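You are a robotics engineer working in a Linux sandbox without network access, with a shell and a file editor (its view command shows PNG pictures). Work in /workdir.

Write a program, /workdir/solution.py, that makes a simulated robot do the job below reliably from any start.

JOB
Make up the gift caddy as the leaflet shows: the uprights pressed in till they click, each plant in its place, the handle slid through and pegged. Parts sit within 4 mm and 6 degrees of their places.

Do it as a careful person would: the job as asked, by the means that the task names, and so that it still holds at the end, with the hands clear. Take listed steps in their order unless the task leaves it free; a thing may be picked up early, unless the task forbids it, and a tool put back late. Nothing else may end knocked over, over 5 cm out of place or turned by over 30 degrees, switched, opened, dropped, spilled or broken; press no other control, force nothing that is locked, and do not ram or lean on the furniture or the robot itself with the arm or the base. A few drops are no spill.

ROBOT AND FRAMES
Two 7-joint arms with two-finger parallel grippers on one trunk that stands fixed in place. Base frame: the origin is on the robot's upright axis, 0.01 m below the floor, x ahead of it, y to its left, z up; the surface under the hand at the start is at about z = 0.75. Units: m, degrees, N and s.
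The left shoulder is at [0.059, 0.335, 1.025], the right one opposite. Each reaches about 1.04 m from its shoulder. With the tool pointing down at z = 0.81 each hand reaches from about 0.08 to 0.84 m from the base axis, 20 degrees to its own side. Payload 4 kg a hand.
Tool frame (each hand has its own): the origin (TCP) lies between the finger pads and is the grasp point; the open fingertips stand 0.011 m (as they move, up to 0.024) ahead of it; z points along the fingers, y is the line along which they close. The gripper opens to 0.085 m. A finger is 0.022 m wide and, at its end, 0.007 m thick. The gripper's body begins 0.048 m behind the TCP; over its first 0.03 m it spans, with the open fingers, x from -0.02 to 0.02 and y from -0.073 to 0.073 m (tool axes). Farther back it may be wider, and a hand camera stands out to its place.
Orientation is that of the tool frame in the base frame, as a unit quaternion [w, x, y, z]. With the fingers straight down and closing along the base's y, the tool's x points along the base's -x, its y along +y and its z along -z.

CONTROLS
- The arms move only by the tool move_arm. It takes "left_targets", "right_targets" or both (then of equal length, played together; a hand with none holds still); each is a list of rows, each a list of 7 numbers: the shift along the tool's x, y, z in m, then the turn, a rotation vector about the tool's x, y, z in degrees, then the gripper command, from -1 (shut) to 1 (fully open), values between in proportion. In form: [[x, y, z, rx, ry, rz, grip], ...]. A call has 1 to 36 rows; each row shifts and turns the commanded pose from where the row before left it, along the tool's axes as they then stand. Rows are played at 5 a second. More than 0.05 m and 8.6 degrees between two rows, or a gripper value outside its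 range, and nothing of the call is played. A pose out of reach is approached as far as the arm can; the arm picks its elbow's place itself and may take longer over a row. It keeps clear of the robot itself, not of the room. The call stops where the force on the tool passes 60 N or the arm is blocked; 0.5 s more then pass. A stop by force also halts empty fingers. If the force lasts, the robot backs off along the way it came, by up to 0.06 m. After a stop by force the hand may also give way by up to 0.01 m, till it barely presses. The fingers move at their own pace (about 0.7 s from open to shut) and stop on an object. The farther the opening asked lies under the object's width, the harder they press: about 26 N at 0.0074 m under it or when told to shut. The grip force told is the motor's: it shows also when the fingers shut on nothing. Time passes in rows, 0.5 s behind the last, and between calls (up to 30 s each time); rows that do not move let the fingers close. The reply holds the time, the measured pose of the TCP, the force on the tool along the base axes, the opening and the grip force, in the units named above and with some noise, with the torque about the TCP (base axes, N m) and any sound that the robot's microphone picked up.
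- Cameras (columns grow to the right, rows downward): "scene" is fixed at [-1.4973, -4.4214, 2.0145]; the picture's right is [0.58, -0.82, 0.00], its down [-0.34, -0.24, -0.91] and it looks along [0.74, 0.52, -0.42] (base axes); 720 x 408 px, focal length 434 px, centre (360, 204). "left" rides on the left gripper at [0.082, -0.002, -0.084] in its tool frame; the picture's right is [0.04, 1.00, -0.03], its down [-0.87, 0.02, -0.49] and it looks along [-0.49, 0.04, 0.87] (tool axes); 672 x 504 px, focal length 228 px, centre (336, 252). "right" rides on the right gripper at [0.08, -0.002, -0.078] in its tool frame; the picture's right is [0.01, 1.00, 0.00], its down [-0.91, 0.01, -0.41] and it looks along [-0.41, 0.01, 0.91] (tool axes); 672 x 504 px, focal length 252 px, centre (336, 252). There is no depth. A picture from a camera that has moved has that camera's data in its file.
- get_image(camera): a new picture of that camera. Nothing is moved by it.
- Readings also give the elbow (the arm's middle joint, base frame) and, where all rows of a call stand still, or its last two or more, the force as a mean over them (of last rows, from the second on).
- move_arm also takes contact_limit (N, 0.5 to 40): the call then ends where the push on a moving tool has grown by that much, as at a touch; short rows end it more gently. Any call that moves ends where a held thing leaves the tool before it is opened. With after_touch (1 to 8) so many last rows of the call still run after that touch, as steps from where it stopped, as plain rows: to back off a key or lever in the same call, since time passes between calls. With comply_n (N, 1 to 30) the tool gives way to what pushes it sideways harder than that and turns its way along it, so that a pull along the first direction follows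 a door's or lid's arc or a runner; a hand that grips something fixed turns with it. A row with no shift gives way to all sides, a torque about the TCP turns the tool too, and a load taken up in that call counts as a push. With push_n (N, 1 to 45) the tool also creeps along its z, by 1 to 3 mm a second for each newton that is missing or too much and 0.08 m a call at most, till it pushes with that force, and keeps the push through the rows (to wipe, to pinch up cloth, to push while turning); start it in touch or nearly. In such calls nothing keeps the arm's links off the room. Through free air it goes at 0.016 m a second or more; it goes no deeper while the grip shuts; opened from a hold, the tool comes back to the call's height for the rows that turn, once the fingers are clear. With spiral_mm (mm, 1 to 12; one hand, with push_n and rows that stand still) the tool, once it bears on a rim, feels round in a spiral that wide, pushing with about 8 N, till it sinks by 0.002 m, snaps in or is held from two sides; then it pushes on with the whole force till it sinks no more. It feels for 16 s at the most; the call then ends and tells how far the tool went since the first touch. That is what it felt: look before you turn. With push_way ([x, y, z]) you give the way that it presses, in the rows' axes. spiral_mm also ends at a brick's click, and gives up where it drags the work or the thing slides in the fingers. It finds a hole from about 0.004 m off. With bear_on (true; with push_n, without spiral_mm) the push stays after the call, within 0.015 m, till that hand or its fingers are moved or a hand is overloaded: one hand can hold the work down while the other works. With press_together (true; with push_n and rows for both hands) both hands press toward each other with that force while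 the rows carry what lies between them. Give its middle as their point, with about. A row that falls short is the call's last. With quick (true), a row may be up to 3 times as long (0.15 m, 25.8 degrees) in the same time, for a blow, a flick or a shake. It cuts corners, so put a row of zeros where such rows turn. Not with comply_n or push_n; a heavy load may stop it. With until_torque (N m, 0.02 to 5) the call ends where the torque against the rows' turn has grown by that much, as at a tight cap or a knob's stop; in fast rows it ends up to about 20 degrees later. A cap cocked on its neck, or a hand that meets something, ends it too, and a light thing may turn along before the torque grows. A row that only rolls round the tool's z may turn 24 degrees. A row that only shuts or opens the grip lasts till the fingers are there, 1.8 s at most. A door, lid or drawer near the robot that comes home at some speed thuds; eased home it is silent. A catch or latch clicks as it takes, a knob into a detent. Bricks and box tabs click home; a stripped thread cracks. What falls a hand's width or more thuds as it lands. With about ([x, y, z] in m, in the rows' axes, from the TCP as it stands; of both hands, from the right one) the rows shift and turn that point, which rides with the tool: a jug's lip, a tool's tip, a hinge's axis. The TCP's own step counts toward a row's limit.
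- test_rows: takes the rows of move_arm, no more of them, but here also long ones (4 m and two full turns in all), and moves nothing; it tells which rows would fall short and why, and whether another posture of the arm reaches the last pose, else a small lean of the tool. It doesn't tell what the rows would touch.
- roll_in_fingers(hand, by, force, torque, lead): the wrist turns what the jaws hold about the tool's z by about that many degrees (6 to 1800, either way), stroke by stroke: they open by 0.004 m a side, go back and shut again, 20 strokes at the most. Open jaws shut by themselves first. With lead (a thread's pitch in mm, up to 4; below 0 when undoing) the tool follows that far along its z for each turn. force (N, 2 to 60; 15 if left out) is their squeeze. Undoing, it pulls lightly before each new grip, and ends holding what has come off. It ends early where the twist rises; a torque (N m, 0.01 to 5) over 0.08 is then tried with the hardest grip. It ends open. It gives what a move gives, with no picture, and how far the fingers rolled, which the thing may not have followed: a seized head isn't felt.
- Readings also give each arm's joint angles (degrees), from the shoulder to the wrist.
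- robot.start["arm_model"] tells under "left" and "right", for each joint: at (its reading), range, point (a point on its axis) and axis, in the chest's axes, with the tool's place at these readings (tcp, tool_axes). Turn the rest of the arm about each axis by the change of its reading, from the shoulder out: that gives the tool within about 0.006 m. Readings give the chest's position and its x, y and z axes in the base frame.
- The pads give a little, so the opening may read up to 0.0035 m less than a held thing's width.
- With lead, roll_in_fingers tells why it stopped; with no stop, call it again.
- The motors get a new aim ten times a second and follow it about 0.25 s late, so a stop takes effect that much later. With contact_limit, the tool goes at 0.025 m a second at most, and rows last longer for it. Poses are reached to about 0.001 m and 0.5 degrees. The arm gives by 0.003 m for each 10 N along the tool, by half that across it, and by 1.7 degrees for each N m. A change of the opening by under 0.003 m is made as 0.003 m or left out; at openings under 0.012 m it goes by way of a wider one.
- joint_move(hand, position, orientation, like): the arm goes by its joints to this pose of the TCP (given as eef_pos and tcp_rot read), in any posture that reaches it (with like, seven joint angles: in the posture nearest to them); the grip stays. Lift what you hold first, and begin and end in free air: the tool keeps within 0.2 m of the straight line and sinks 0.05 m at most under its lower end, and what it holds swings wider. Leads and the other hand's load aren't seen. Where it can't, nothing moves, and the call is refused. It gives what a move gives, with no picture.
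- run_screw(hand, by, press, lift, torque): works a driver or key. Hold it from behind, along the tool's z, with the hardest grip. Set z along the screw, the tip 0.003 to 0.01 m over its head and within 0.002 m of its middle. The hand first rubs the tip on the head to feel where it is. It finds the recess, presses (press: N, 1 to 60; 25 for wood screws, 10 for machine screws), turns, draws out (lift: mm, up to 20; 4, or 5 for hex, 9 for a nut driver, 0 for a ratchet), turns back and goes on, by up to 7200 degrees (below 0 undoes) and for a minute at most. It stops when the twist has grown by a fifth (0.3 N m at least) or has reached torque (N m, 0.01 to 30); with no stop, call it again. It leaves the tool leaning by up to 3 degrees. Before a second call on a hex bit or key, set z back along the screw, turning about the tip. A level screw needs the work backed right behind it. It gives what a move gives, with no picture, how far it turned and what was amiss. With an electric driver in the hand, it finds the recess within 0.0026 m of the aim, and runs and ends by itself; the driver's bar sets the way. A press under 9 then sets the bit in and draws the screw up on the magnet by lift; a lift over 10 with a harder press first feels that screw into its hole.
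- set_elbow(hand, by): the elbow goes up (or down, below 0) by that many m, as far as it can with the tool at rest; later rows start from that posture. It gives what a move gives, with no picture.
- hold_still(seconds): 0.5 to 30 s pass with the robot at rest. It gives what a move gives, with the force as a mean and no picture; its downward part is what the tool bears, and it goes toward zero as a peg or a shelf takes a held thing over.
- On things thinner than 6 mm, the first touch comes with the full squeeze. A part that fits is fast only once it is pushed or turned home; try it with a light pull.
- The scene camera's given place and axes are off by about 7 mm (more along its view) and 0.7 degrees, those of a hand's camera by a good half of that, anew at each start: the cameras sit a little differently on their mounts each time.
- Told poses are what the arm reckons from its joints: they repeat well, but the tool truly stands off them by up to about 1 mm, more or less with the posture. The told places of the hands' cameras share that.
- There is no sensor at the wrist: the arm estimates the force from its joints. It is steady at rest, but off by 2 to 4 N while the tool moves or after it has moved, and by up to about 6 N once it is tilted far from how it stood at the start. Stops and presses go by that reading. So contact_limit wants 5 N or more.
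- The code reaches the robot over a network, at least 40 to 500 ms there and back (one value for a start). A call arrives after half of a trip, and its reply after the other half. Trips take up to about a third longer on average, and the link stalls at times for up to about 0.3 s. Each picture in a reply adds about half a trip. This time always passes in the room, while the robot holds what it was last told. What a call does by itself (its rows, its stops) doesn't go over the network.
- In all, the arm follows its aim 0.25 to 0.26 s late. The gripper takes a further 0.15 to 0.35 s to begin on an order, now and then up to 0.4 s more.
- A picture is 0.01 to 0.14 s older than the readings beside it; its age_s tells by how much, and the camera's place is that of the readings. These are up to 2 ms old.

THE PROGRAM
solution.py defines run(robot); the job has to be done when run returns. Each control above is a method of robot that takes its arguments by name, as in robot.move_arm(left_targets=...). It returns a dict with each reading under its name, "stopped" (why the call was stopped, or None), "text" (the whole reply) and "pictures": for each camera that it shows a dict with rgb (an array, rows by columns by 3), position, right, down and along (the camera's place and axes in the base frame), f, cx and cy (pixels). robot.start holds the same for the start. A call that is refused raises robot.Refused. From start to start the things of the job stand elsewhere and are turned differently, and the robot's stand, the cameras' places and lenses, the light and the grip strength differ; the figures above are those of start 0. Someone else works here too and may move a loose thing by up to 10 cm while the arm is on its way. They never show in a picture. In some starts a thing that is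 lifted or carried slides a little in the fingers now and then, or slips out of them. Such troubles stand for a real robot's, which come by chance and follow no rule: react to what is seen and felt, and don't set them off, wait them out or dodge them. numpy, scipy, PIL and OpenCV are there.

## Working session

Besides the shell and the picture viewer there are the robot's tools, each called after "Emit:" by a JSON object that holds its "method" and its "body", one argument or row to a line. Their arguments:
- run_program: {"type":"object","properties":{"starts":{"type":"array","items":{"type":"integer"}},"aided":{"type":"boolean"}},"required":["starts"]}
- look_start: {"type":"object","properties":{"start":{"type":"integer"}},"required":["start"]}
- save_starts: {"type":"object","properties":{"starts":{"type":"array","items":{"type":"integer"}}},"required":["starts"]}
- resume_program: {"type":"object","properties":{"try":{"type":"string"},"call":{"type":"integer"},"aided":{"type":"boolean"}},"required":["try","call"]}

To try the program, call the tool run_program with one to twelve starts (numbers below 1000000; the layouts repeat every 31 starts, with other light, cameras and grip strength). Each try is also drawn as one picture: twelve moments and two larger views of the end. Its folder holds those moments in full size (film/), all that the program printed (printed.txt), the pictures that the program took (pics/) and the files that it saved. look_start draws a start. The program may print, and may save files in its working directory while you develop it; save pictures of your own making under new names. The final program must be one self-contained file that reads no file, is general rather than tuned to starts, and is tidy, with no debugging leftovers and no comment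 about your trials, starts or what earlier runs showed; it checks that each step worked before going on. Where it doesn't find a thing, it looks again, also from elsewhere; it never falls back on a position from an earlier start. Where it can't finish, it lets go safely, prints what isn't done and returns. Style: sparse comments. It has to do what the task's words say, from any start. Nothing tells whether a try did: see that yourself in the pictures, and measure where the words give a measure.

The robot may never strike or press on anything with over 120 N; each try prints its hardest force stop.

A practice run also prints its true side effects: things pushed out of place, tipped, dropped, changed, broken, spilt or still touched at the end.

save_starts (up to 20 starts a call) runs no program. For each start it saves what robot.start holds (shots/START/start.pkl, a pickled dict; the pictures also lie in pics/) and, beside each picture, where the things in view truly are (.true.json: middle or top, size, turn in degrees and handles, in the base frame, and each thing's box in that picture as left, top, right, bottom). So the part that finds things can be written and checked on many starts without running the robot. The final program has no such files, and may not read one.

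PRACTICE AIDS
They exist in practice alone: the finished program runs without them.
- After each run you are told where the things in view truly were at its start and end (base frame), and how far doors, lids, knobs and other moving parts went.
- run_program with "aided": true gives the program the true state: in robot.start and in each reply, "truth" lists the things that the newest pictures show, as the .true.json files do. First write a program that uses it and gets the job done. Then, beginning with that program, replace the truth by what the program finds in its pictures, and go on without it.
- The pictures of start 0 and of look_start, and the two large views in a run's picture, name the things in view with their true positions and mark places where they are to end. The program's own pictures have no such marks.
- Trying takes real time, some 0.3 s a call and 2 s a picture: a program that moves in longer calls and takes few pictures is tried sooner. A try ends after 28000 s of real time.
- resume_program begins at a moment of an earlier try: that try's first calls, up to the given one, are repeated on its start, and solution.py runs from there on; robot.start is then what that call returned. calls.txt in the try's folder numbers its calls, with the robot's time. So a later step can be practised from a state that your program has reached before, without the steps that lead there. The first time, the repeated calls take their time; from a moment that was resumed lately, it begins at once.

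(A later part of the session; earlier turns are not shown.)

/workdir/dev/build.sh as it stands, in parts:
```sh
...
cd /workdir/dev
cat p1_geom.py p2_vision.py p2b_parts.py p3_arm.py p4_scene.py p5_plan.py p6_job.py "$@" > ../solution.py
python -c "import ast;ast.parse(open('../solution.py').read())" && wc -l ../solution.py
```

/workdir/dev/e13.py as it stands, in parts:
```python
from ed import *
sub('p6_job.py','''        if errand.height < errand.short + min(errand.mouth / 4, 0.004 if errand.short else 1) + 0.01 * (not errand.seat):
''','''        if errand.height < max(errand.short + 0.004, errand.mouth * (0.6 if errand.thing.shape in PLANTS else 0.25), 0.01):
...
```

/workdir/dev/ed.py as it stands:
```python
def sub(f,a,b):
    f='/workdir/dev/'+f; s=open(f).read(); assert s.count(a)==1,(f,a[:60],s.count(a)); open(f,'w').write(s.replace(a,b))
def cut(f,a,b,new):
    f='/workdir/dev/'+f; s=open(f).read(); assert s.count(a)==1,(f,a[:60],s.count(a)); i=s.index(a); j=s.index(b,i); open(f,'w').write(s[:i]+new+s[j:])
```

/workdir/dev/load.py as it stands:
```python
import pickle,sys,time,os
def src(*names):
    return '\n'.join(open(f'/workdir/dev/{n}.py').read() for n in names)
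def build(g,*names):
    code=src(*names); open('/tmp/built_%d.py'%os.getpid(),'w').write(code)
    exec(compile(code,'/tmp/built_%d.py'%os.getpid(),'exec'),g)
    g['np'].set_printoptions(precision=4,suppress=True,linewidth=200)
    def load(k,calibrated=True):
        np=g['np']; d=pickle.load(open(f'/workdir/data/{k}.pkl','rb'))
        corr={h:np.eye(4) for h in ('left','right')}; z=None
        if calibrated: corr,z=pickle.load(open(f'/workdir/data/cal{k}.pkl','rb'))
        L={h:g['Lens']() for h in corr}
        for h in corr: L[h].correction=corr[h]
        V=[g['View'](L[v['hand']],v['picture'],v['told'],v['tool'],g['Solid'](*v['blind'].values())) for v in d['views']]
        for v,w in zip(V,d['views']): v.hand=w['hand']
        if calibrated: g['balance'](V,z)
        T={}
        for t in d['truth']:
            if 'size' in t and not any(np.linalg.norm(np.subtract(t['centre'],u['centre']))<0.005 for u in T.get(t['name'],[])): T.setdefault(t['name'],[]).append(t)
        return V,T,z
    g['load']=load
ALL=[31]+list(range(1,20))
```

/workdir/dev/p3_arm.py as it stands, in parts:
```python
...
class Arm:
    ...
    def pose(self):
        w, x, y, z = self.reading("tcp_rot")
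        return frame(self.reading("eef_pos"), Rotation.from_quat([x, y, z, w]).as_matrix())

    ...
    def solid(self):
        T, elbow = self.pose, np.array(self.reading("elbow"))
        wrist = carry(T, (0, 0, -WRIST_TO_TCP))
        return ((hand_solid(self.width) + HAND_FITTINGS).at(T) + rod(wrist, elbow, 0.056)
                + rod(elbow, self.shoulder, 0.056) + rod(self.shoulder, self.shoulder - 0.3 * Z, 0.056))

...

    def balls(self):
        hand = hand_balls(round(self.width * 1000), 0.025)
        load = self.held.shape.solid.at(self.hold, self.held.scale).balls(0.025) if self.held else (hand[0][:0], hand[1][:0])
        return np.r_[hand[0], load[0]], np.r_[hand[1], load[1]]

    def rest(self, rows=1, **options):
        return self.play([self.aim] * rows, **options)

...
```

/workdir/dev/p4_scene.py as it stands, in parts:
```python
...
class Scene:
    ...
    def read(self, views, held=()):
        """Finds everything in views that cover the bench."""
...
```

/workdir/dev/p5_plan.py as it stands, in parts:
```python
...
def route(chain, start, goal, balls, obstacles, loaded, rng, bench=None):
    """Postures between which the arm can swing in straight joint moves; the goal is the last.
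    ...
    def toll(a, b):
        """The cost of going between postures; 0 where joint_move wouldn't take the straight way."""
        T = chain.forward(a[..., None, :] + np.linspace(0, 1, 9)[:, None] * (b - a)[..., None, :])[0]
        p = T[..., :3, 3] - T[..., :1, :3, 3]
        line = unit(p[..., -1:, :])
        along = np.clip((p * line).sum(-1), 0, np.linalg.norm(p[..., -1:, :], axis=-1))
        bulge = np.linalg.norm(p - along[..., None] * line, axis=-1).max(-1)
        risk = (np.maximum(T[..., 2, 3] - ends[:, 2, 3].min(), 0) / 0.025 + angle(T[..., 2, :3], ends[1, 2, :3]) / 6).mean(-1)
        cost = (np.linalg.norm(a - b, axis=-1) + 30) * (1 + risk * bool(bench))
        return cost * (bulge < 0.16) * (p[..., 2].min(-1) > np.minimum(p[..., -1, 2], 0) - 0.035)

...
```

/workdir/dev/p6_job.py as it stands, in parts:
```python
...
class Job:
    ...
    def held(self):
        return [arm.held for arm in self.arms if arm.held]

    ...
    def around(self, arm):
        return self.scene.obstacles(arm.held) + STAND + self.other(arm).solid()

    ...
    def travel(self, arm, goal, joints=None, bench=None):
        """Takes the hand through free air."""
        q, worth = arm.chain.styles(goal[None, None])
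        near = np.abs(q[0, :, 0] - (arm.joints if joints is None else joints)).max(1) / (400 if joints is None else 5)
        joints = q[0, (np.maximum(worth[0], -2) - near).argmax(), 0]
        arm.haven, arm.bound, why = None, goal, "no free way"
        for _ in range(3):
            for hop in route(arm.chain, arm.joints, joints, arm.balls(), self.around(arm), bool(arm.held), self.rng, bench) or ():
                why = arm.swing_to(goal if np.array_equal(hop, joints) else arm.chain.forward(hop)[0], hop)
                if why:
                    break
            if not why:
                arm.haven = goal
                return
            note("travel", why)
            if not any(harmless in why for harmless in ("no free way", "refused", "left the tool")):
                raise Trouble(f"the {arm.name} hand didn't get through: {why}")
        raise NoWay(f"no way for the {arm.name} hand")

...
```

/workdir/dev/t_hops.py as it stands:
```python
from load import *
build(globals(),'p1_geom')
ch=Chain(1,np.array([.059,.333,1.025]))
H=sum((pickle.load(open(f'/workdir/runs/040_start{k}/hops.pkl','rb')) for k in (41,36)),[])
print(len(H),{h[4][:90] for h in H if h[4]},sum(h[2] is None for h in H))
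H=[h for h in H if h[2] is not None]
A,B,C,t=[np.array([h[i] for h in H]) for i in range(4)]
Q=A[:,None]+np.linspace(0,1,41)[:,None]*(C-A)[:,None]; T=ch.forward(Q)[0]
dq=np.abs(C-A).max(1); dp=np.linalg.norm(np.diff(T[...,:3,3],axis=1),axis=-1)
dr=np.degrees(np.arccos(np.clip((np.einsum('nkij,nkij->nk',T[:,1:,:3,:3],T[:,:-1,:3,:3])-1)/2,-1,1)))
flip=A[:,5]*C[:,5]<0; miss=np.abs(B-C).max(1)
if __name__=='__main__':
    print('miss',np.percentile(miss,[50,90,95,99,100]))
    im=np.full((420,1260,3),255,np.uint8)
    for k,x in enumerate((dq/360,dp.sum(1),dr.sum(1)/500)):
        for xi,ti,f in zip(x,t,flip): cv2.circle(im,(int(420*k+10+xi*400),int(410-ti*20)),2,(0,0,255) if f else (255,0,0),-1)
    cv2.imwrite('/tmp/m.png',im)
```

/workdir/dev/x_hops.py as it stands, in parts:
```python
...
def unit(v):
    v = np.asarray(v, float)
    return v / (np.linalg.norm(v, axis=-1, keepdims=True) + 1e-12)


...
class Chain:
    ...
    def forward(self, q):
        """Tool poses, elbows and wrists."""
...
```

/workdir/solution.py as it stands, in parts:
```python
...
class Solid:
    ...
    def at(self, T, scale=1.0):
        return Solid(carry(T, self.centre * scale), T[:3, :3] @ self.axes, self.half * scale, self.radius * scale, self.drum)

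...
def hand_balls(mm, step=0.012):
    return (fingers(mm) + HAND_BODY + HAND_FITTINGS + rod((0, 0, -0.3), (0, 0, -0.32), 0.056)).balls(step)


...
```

View /tmp/m.png

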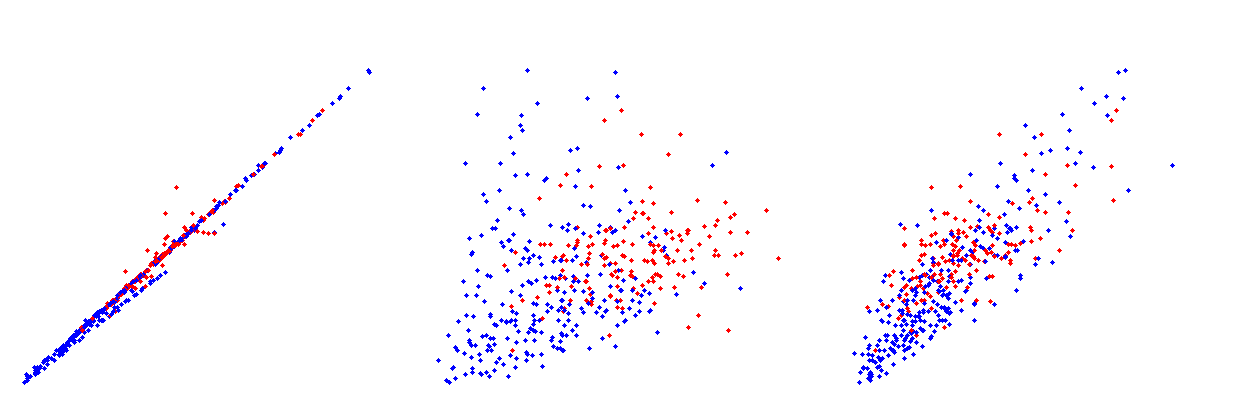

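```bash
cd /workdir/dev; python - <<'EOF'
__name__='x'
exec(open('t_hops.py').read())
D=np.abs(C-A); best=None
for w in np.arange(0.8,1.0,0.005):
    x=np.maximum(D[:,:4].max(1)*w,D[:,4:].max(1)); k=np.ones(len(x),bool)
    for _ in range(4): c=np.polyfit(x[k],t[k],1); r=t-np.polyval(c,x); k=np.abs(r)<0.25
    if best is None or np.abs(r).mean()<best[0]: best=(np.abs(r).mean(),w,c,r)
print(best[:3]); r=best[3]; print(np.percentile(r,[1,10,50,80,90,95]).round(2))
def feat(T):
    p=T[...,:3,3]-T[:,:1,:3,3]; line=unit(p[:,-1:]); al=np.clip((p*line).sum(-1),0,np.linalg.norm(p[:,-1:],axis=-1))
    return np.linalg.norm(p-al[...,None]*line,axis=-1).max(-1), np.minimum(p[:,-1,2],0)-p[...,2].min(-1), np.linalg.norm(p-np.linspace(0,1,41)[:,None]*p[:,-1:],axis=-1).max(-1)
b,s,b2=feat(T)
for i in np.argsort(-r)[:24]: print('%.1f'%r[i],int(flip[i]),'bulge %.0f sink %.0f b2 %.0f'%(b[i]*1e3,s[i]*1e3,b2[i]*1e3),A[i].round().astype(int),C[i].round().astype(int))
for lo in np.arange(0,0.18,0.02):
    for f in (0,1):
        k=(b>=lo)&(b<lo+0.02)&(flip==f); print('%.2f'%lo,f,k.sum(),(r[k]>0.2).sum(),r[k].mean().round(2) if k.any() else '',end=' | ')
    print()
for h in sum((pickle.load(open(f'/workdir/runs/040_start{k}/hops.pkl','rb')) for k in (41,36)),[]):
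    if h[2] is None: print('ref',np.round(feat(ch.forward(np.linspace(h[0],h[1],41)[None])[0]),3).ravel(),h[0].round(),h[1].round())
EOF
```

```text
440 {'it found no way there; nothing moved'} 5
(np.float64(0.08106440702283535), np.float64(0.8800000000000001), array([0.0501, 0.8133]))
[-0.13 -0.08 -0.    0.06  0.11  0.17]
2.8 1 bulge 154 sink 3 b2 202 [-40  22 -40  92   0  26  75] [-129   40 -101  126  132  -56  -75]
2.1 1 bulge 162 sink 7 b2 230 [  94   15  115  113   95  -55 -114] [ 13  17 -25  76  10  82 -16]
1.0 1 bulge 155 sink 30 b2 213 [ -7  25  30  52 -37  96 103] [ 66  23 112 107  70 -28 -10]
0.9 1 bulge 152 sink 0 b2 189 [ 16  27  68  98 102 -71 -16] [ 82  21 112  94  13  32 -31]
0.8 1 bulge 170 sink 1 b2 259 [ -57   16  -81   88 -156  -91 -123] [-78  49 -79  93 -30  34  16]
0.8 1 bulge 158 sink 14 b2 278 [ -14   35  -68   74 -152 -106  131] [-49  30 -46  83 -36  36  70]
0.8 1 bulge 152 sink 0 b2 235 [  40   44    8   38   20  105 -134] [ 19  20  45 105  73 -59 -90]
0.5 1 bulge 98 sink 0 b2 263 [ 45  38  45  48 -21  91 -88] [-18  23  23  92  75 -46  51]
0.5 1 bulge 114 sink 16 b2 240 [-28  32 -17  80 110 -61  97] [138  27 134 113 -74  55 -74]
0.4 1 bulge 163 sink 18 b2 235 [ -25   38  -81   60 -140  -92   26] [ 29  28  57  74 -80  65  39]
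0.4 1 bulge 142 sink 0 b2 292 [ -4  15  12 103 107 -13  31] [ 55  40  38  36 -25 111 138]
0.4 1 bulge 141 sink 0 b2 148 [ 44  26  37  67 144 -36 -37] [-54  29 -85  86  81  65  38]
0.4 0 bulge 160 sink 19 b2 160 [ 81  12  46 114 -55 -17 -66] [ -26   32  -62   70 -146 -109 -156]
0.3 1 bulge 136 sink 0 b2 143 [  83   26   92  122 -106   27  122] [ -37   26  -45   53 -152  -84   85]
0.3 0 bulge 110 sink 0 b2 110 [-24  48 -90  66 -93 -87   2] [ -38   46 -105   80  -30  -19   40]
0.2 0 bulge 4 sink 0 b2 4 [26 41 39 30 -4 90 64] [37 36 37 35 -4 94 79]
0.2 1 bulge 112 sink 0 b2 198 [ 18  49  25  67  87 -90 155] [ 13  34 -21  53  28  41   8]
0.2 1 bulge 145 sink 0 b2 146 [ 105   15   61  127 -101  -61  112] [100  22 117 110 -46  70  12]
0.2 1 bulge 162 sink 0 b2 244 [ -94   32 -109   97   37   16   42] [ -22   37  -60   82  -98  -98 -117]
0.2 1 bulge 176 sink 6 b2 177 [-109   29 -120  104   -1   52   51] [-126   30 -121  126  108  -30 -152]
0.2 0 bulge 138 sink 23 b2 237 [-13  32 -41  71 152 -32 112] [  50   37   58  121  -64  -36 -112]
0.2 0 bulge 11 sink 0 b2 11 [ -25   30  -72   76 -139  -99   32] [ -11   26  -89   90 -130  -91   30]
0.2 0 bulge 9 sink 5 b2 9 [ -20   29  -55   71 -130  -84   97] [ -11   25  -54   74 -152  -71  116]
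0.2 0 bulge 84 sink 0 b2 96 [-16  40 -58  81 159 -29  35] [  0  43 -39  90  10 -22 -40]
0.00 0 75 1 0.0 | 0.00 1 1 0 -0.04 | 
0.02 0 64 0 -0.01 | 0.02 1 4 0 0.02 | 
0.04 0 54 0 0.01 | 0.04 1 6 0 -0.02 | 
0.06 0 29 0 -0.02 | 0.06 1 15 0 0.02 | 
0.08 0 19 0 -0.02 | 0.08 1 21 1 -0.0 | 
0.10 0 10 1 0.04 | 0.10 1 22 2 0.03 | 
0.12 0 6 0 0.01 | 0.12 1 29 1 0.02 | 
0.14 0 6 1 0.04 | 0.14 1 41 8 0.18 | 
0.16 0 5 0 -0.04 | 0.16 1 26 4 0.15 | 
ref [0.149 0.    0.158] [-33.  18. -22.  79. 145. -35. -52.] [-34.  27. -55.  89.  36. -68.  -7.]
ref [0.161 0.    0.203] [ 113.   10.   98.  121.  -81.   48. -138.] [  37.   34.   -8.   58. -148.  -76.   61.]
ref [0.047 0.    0.145] [ -28.   35. -126.   86. -123. -102.   13.] [-32.  47. -85.  67. -48.  12. -63.]
ref [0.159 0.008 0.262] [ -14.   35.  -68.   74. -152. -106.  131.] [-11.  41. -43.  46. -34.  31.  34.]
ref [0.079 0.    0.202] [ 64.  21. 103.  91. 148. -75. -79.] [ 70.  23.  62. 108. -12. -35. -70.]
```

```bash
cd /workdir/dev
python - <<'EOF'
from ed import *
sub('p5_plan.py','(bulge < 0.16)','(bulge < 0.1)')
cut('p3_arm.py','    def balls(self):','    def rest(','''    def balls(self, slide):
        """The hand and its load, which may have slid down by so much."""
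        hand = hand_balls(round(self.width * 1000), 0.025)
        if not self.held:
            return hand
        points, radii = self.held.shape.solid.at(self.hold, self.held.scale).balls(0.025)
        drops = np.outer(sorted({0, slide}), self.pose[2, :3])
        return np.vstack([hand[0], *(points - drop for drop in drops)]), np.r_[hand[1], np.tile(radii, len(drops))]

''')
sub('p6_job.py','''            for hop in route(arm.chain, arm.joints, joints, arm.balls(), self.around(arm), bool(arm.held), self.rng, bench) or ():''',
'''            balls = arm.balls(0 if bench else 0.03)
            for hop in route(arm.chain, arm.joints, joints, balls, self.around(arm), bool(arm.held), self.rng, bench) or ():''')
EOF
cat t_route.py; sed -n 160,200p p2b_parts.py; sed -n '/^def tumble/,$p' p2b_parts.py
```

```text
from load import *
build(globals(),'p1_geom','p2_vision','p2b_parts','p3_arm','p4_scene','p5_plan','p6_job','draw','fake')
cv2.setNumThreads(1)
_r=route; import os; os.makedirs('/tmp/q',exist_ok=True)
def route(chain,start,goal,balls,ob,loaded,rng):
    t=time.time(); r=_r(chain,start,goal,balls,ob,loaded,rng)
    if r is None or time.time()-t>2: pickle.dump((chain.side,start,goal,balls,list(vars(ob).values()),loaded),open('/tmp/q/%d_%d.pkl'%(k,abs(start.sum()+goal.sum())*100),'wb'))
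    return r or [goal]
for k in ([int(a) for a in sys.argv[1:]] or ALL):
    R=FakeRobot(); J=Job(R); S=J.scene=load_scene(k); out=[str(k)]; t0=time.time()
    def go(a,goal,q,tag):
        t=time.time(); n=R.hops
        try: J.travel(a,goal,q); r=str(R.hops-n)
        except Trouble: r='X'; J.rig.reply.update(R.state(a.name,q))
        out[-1]+=r+('(%.0f)'%(time.time()-t) if time.time()-t>2 else '')
    while not all(s.filled for s in S.seats):
        e=J.choose(); th=e.thing; out.append(th.shape.name[0])
        if not e.arm: out[-1]+='NONE'; S.loose.remove(th); e.seat.filled=True; continue
        a=e.arm; v=J.other(a); t=time.time(); n=R.hops; J.park(v); out[-1]+=str(R.hops-n)+("(%.0f)"%(time.time()-t))*(time.time()-t>2); th.pose=th.pose@e.pick_turn; g=e.grip.pose(th.scale); out[-1]+=a.name[0].upper()
        go(a,shifted(th.pose@g,pick_lift(th.shape)*Z),e.pick_joints,'p'); th.pose=shifted(th.pose,pick_lift(th.shape)*Z); a.take(th); J.rig.reply[a.name+'_grip_width']=e.grip.width
        go(a,a.chain.forward(e.joints)[0],e.joints,'c')
        P=carry(th.pose,np.c_[circle(0.02,count=4),np.full(4,0.01)]) if th.shape is not BAR else carry(th.pose,np.c_[np.full(4,BAR_END),circle(0.01,count=4)])
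        ax=a.pose[:3,1]; cover=a.solid()+solid_of([S.caddy,*S.loose,*S.fitted],th)
        vs=list(itertools.islice(vantages(v,P,lambda d:3*np.abs(d@ax)-3,J.around(v),cover),1))
        if vs: go(v,*vs[0],'v'); d=unit(carry(vs[0][0],v.mount[:3,3])-P.mean(0)); out[-1]+='/%.0f,%.0f'%(abs(d@ax)*10,dist(carry(vs[0][0],v.mount[:3,3]),P.mean(0))*100)
        else: out[-1]+='-'
        a.take(None); J.rig.reply[a.name+'_grip_width']=.085; S.loose.remove(th); e.seat.filled=True
    print(*out,'%.0fs'%(time.time()-t0),flush=True)

    def near(self, point, radius):
        """The same thing with only that part of its outline."""
        shape = copy(self.shape)
        shape.outline = shape.outline[np.linalg.norm(carry(self.pose, shape.outline[:, :3] * self.scale) - point, axis=1) < radius]
        return Thing(shape, self.pose, self.scale)

    def point(self, *local):
        return carry(self.pose, np.multiply(local, self.scale))

    def like(self, pose):
        """That one of its like sides whose axes are nearest to the pose's."""
        sides = self.pose @ self.shape.turns
        return sides[(sides[:, :3, :3] * pose[:3, :3]).sum((1, 2)).argmax()]


# ---------------------------------------------------------------- finding things

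def hull(views, stuff, points, cover=NOTHING):
    """Near 1 where the views agree on that stuff and none looks through to the bench."""
    flat = np.reshape(points, (-1, 3))
    yes, seen, solid = np.zeros(len(flat)), np.full(len(flat), 0.1), np.ones(len(flat))
    others = {"paper": ["bench"], "bench": ["pale"], "wood": ["bench", "pale", "green"]}.get(stuff, ["bench", "pale"])
    for view in views:
        k = np.flatnonzero(solid > 0.05)
        pixels, masks = view.project(flat[k]), view.masks
        weight = sample(view.clear, pixels) * np.minimum(0.55 / np.linalg.norm(flat[k] - view.eye, axis=-1), 1) ** 2
        weight[weight > 0] *= ~cover.hides(view.eye, flat[k[weight > 0]], 0.004)
        behind = view.on_level(pixels, 0.74)[:, 0]
        weight *= behind < WALL if stuff == "wood" else 1  # the brick wall looks like wood
        solid[k] *= 1 - 0.6 * weight * sample(np.max([masks[o] for o in others], 0) * (1 - masks[stuff]), pixels)
        weight *= behind > 0.21 if stuff == "plant" else 1  # and the robot's stand is as dark as a pot
        yes[k] += weight * sample(masks[stuff], pixels)
        seen[k] += weight
    return (solid * np.minimum(1.3 * yes / seen, 1)).astype(np.float32).reshape(np.shape(points)[:-1])


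def search(views, stuff, solid, levels, table, yaws=(0,), count=1, apart=0.03, area=BENCH, cover=NOTHING, step=0.003):
    """Slides a solid over the bench; returns the best places as (score, pose)."""
    if count < 1:
        return []
def tumble(views, shape, scale, blob, obstacles, cover, rng):
    """Turns and shifts a shape till it fills a blob of its stuff; returns the best poses as (score, pose)."""
    step, reach = (0.002 if shape is PEG else 0.004), shape.size * scale / 2 + 0.016
    low = blob.min(0) - 0.02
    grid = np.stack(np.meshgrid(*map(np.arange, low, blob.max(0) + 0.02, [step] * 3), indexing="ij"), -1)
    seen = np.where(obstacles.distance(grid) < 0, -0.5, hull(views, shape.stuff, grid, cover))
    cloud = rng.uniform(-reach, reach, (20000, 3))
    depth = shape.solid.at(frame(-shape.middle * scale), scale).distance(cloud)
    inside, stations = cloud[depth < 0], np.linspace(-0.5, 0.5, 100)[:, None] * shape.size.max() * scale
    probes = np.r_[inside[np.abs(inside[:, reach.argmax()] - stations).argmin(1)], cloud[(depth > 1.5 * step) & (depth < 4 * step)][:100]]

    def rate(at, R):
        cells = (probes @ R.as_matrix().swapaxes(1, 2) + at[:, None] - low) / step
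        filled = ndimage.map_coordinates(seen, np.moveaxis(cells, -1, 0), order=1)
        return filled[:, :100].mean(1) - filled[:, 100:].clip(0).mean(1)

    at, R = rng.choice(blob, 6000), Rotation.from_quat(rng.normal(size=(6000, 4)))
    best = np.argsort(-rate(at, R))[:16]
    for size in np.geomspace(1, 0.1, 24):
        parents, jolt = np.repeat(best, 60), size * rng.uniform(0, 1, (960, 1)) * (np.arange(960)[:, None] % 60 > 0)
        at = at[parents] + R[parents].apply(rng.normal(size=(960, 3)) * jolt * reach / 4)
        R = R[parents] * Rotation.from_rotvec(rng.normal(size=(960, 3)) * jolt * reach / reach.max() * 0.6)
        scores = rate(at, R)
        best = scores.reshape(16, 60).argmax(1) + np.arange(0, 960, 60)
    return [(scores[k], frame(at[k], R[k].as_matrix()) @ frame(-shape.middle * scale)) for k in best[np.argsort(-scores[best])[:4]]]


class Edges:
    """Where a view shows a thing's edges, searched within `reach` pixels of where they should be."""

    def __init__(self, view, thing, reach, cover=NOTHING):
        outline, T = thing.shape.outline, thing.pose
        points = carry(T, outline[:, :3] * thing.scale)
        tangent, m, n = (outline[:, k:k + 3] @ T[:3, :3].T for k in (3, 6, 9))
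        sight = unit(view.eye - points)
        facing = np.stack([(m * sight).sum(1), (n * sight).sum(1)])
        keep = np.flatnonzero((facing.max(0) > 0) & ((facing.min(0) < 0) | (outline[:, 12] > 0))
                              & (np.abs((tangent * sight).sum(1)) < 0.97) & view.framed(view.project(points)))
        if thing.shape is not PADS:
            doubtful = keep[sample(view.clear, view.project(points[keep])) < 0.9]
            keep = np.setdiff1d(keep, doubtful[view.blind.hides(view.eye, points[doubtful], 0.0012)])
        outward = unit(m + n)[keep]
        keep = keep[~(cover + thing.shape.cover.at(T, thing.scale)).hides(view.eye, points[keep] + 0.0005 * outward)]
        pixels = view.project(points[keep])
        along = unit(view.project(points[keep] + 0.001 * tangent[keep]) - pixels)
        normal = along[:, ::-1] * (1, -1)
        body = np.where(outline[keep, 12:] > 0, m[keep], (m + n)[keep])
        normal *= np.sign((normal * (view.project(points[keep] + 0.0003 * body) - pixels)).sum(1, keepdims=True) + 1e-9)

        offsets = np.arange(-reach - 3, reach + 3.1, 0.5)
        spots = pixels[:, None] + offsets[:, None] * normal[:, None]
        strip = np.mean([sample(view.smooth, spots + t * along[:, None]) for t in (-1, 0, 1)], 0)
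        slope = np.linalg.norm(strip[:, 6:-4] - strip[:, 4:-6], axis=-1)
        slope = np.pad(slope, ((0, 0), (5, 5)))
        like = sample(view.masks[thing.shape.stuff], spots)
        inner, outer = np.roll(like, 5, 1), np.roll(like, -6, 1)
        peak = (slope >= np.roll(slope, 1, 1)) & (slope >= np.roll(slope, -1, 1)) & (np.abs(offsets) <= reach)
        score = peak * np.sqrt(slope) * (0.1 + inner) * (1.3 - outer) * np.exp(-(offsets / reach) ** 2)
        k, rows = score.argmax(1).clip(1, len(offsets) - 2), np.arange(len(keep))
        before, at, after = (slope[rows, k + d] for d in (-1, 0, 1))
        shift = offsets[k] + np.clip(0.25 * (after - before) / np.maximum(2 * at - before - after, 1e-6), -0.5, 0.5)
        good = (score[rows, k] > 0) & (at > 2.5) & view.framed(pixels + shift[:, None] * normal, 4)
        self.view, self.expected = view, len(keep)
        self.local, self.normal = outline[keep[good], :3], normal[good]
        self.target = ((pixels * normal).sum(1) + shift)[good]
        self.weight = np.minimum(at / 10, 1)[good] ** 0.5 * (0.4 + 0.6 * inner[rows, k][good])

    def misses(self, pose, scale):
        return (self.view.project(carry(pose, self.local * scale)) * self.normal).sum(1) - self.target


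def nudge(x):
    """A frame from a shift in mm and a turn in degrees."""
    return frame(np.multiply(x[:3], 0.001), turn(x[3:6], 1))


def solve(residuals, play, spread, start):
    """Robust least squares; `play` is how far each unknown may plausibly be from zero."""
    play = np.array(play, float) + 1e-9
    x = start / play
    for _ in range(5):
        r = residuals(x * play)
        J = np.stack([(residuals((x + 0.01 * e) * play) - r) / 0.01 for e in np.eye(len(x))], 1)
        w = 0.25 / (spread ** 2 + r ** 2)
        H = J.T @ (J * w[:, None]) + np.eye(len(x))
        x = x - np.linalg.solve(H, J.T @ (w * r) + x)
    return x * play


ON_BENCH = (20, 20, 0.2, 0.05, 0.05, 10)


def fit(views, thing, play=ON_BENCH, reaches=(8, 4, 2), cover=NOTHING, axes=None, stretch=0.0):
    """Moves the thing onto its edges in the views. Returns the share of its outline that was found there."""
    first, scale = thing.pose, thing.scale
    axes = frame(first[:3, 3]) if axes is None else axes

    def pose(x):
        return axes @ nudge(x) @ inv(axes) @ first

    x = np.zeros(7)
    for reach in reaches:
        edges = [Edges(view, thing, reach, cover) for view in views]
        if sum(len(e.local) for e in edges) < 8:
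            return 0.0
        x = solve(lambda x: np.concatenate([e.misses(pose(x), scale + x[6]) * e.weight for e in edges]), [*play, stretch], reach / 6, x)
        thing.pose, thing.scale = pose(x), scale + x[6]
    return agreement(edges, thing)


def agreement(edges, thing):
    return sum((np.abs(e.misses(thing.pose, thing.scale)) < 0.8).sum() for e in edges) / max(sum(e.expected for e in edges), 8)


def fit_bar(views, bar, cover, point):
    """Fits the threaded handle, which may have slid lengthwise, by its end nearest to a point."""
    side = np.sign((point - bar.middle) @ bar.pose[:3, 0])
    hole, tries = bar.point(side * BAR_HOLE, 0, 0.01), []
    for slide in leans(0, 0.003, 0.006, 0.009, 0.012, 0.015, 0.018):
        end = bar.near(hole, 0.05)
        end.pose = end.pose @ frame(slide * X)
        fit(views, end, (3, 1, 1, 0.2, 0.1, 0.1), (5, 3, 2), cover, frame(hole, bar.pose[:3, :3]))
        end.shape.outline = end.shape.outline[np.abs(end.shape.outline[:, 3]) < 0.99]
        tries.append((agreement([Edges(view, end, 3, cover) for view in views], end) - abs(slide) * 5, end.pose))
    quality, bar.pose = max(tries, key=lambda pair: pair[0])
    return quality


def in_sight(views, thing, cover):
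    """Whether enough of the thing's outline should show to go by."""
    return sum(Edges(view, thing, 2, cover).expected for view in views) > (20 if thing.shape is PEG else 45)


def register(view, thing, cover):
    """Takes out what is left of a view's error near a thing whose place is known."""
    seen = copy(thing)
    middle = carry(thing.pose, thing.shape.outline[:, :3].mean(0) * thing.scale)
    if fit([view], seen, (1.2, 1.2, 1.2, 0.1, 0.1, 0.1), (4, 2), cover, frame(middle)) > 0.4:
        view.told = thing.pose @ inv(seen.pose) @ view.told


def find_mount(views):
    """Shifts a camera till the open fingers are where it sees them."""
    view, ticks = views[0], np.arange(-0.015, 0.0151, 0.001)
    grey = cv2.GaussianBlur(np.median([v.smooth.mean(-1) for v in views], 0), (0, 0), 1.2)
    shifts = np.array(list(itertools.product(ticks[5:-5], ticks[5:-5], ticks)))
    contrast = 0
    for side in (1, -1):
        points = carry(view.tool, PADS.outline[:, :3] + side * 0.001 * PADS.outline[:, 6:9])
        contrast += side * np.log(sample(grey, view.project(points - (shifts @ view.camera[:3, :3].T)[:, None])) + 4).sum(1)
    view.lens.correction = view.lens.correction @ frame(shifts[contrast.argmax()])


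def settle(views, things, table, reaches):
    """Adjusts the cameras' mounts, the kit's size and the things on the bench together; returns the bench's height."""
    lenses = list(dict.fromkeys(v.lens for v in views))
    mounts, poses, scale = [lens.correction for lens in lenses], [t.pose for t in things], things[0].scale

    def apply(x):
        moves = x[2:].reshape(-1, 6)
        for lens, mount, move in zip(lenses, mounts, moves):
            lens.correction = mount @ nudge(move)
        for thing, pose, move in zip(things, poses, moves[len(lenses):]):
            thing.scale = scale + x[1]
            at = np.r_[pose[:2, 3], table + x[0] / 1000 + (pose[2, 3] - table) * thing.scale / scale]
            thing.pose = frame(at) @ nudge(move) @ frame(R=pose[:3, :3])

    def residuals(x):
        apply(x)
        return np.concatenate([e.misses(t.pose, t.scale) * e.weight for t, e in edges])

    play = [5, 0.03] + [3, 3, 3, 0.5, 0.5, 0.5] * len(lenses)
    play += [p for t in things for p in (5, 5, 0.1, *[1 if t.shape is UPRIGHT else 0.03] * 2, 3)]
    x = np.zeros(len(play))
    for reach in reaches:
        edges = [(t, Edges(v, t, reach, union(o.solid for o in things if o is not t))) for t in things for v in views]
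        edges += [(t, Edges(v, t, min(reach, 4))) for v in views for t in [Thing(PADS, v.tool)]]
        edges = [(t, e) for t, e in edges if len(e.local)]
        x = solve(residuals, play, reach / 6, x)
        apply(x)
    return table + x[0] / 1000
```

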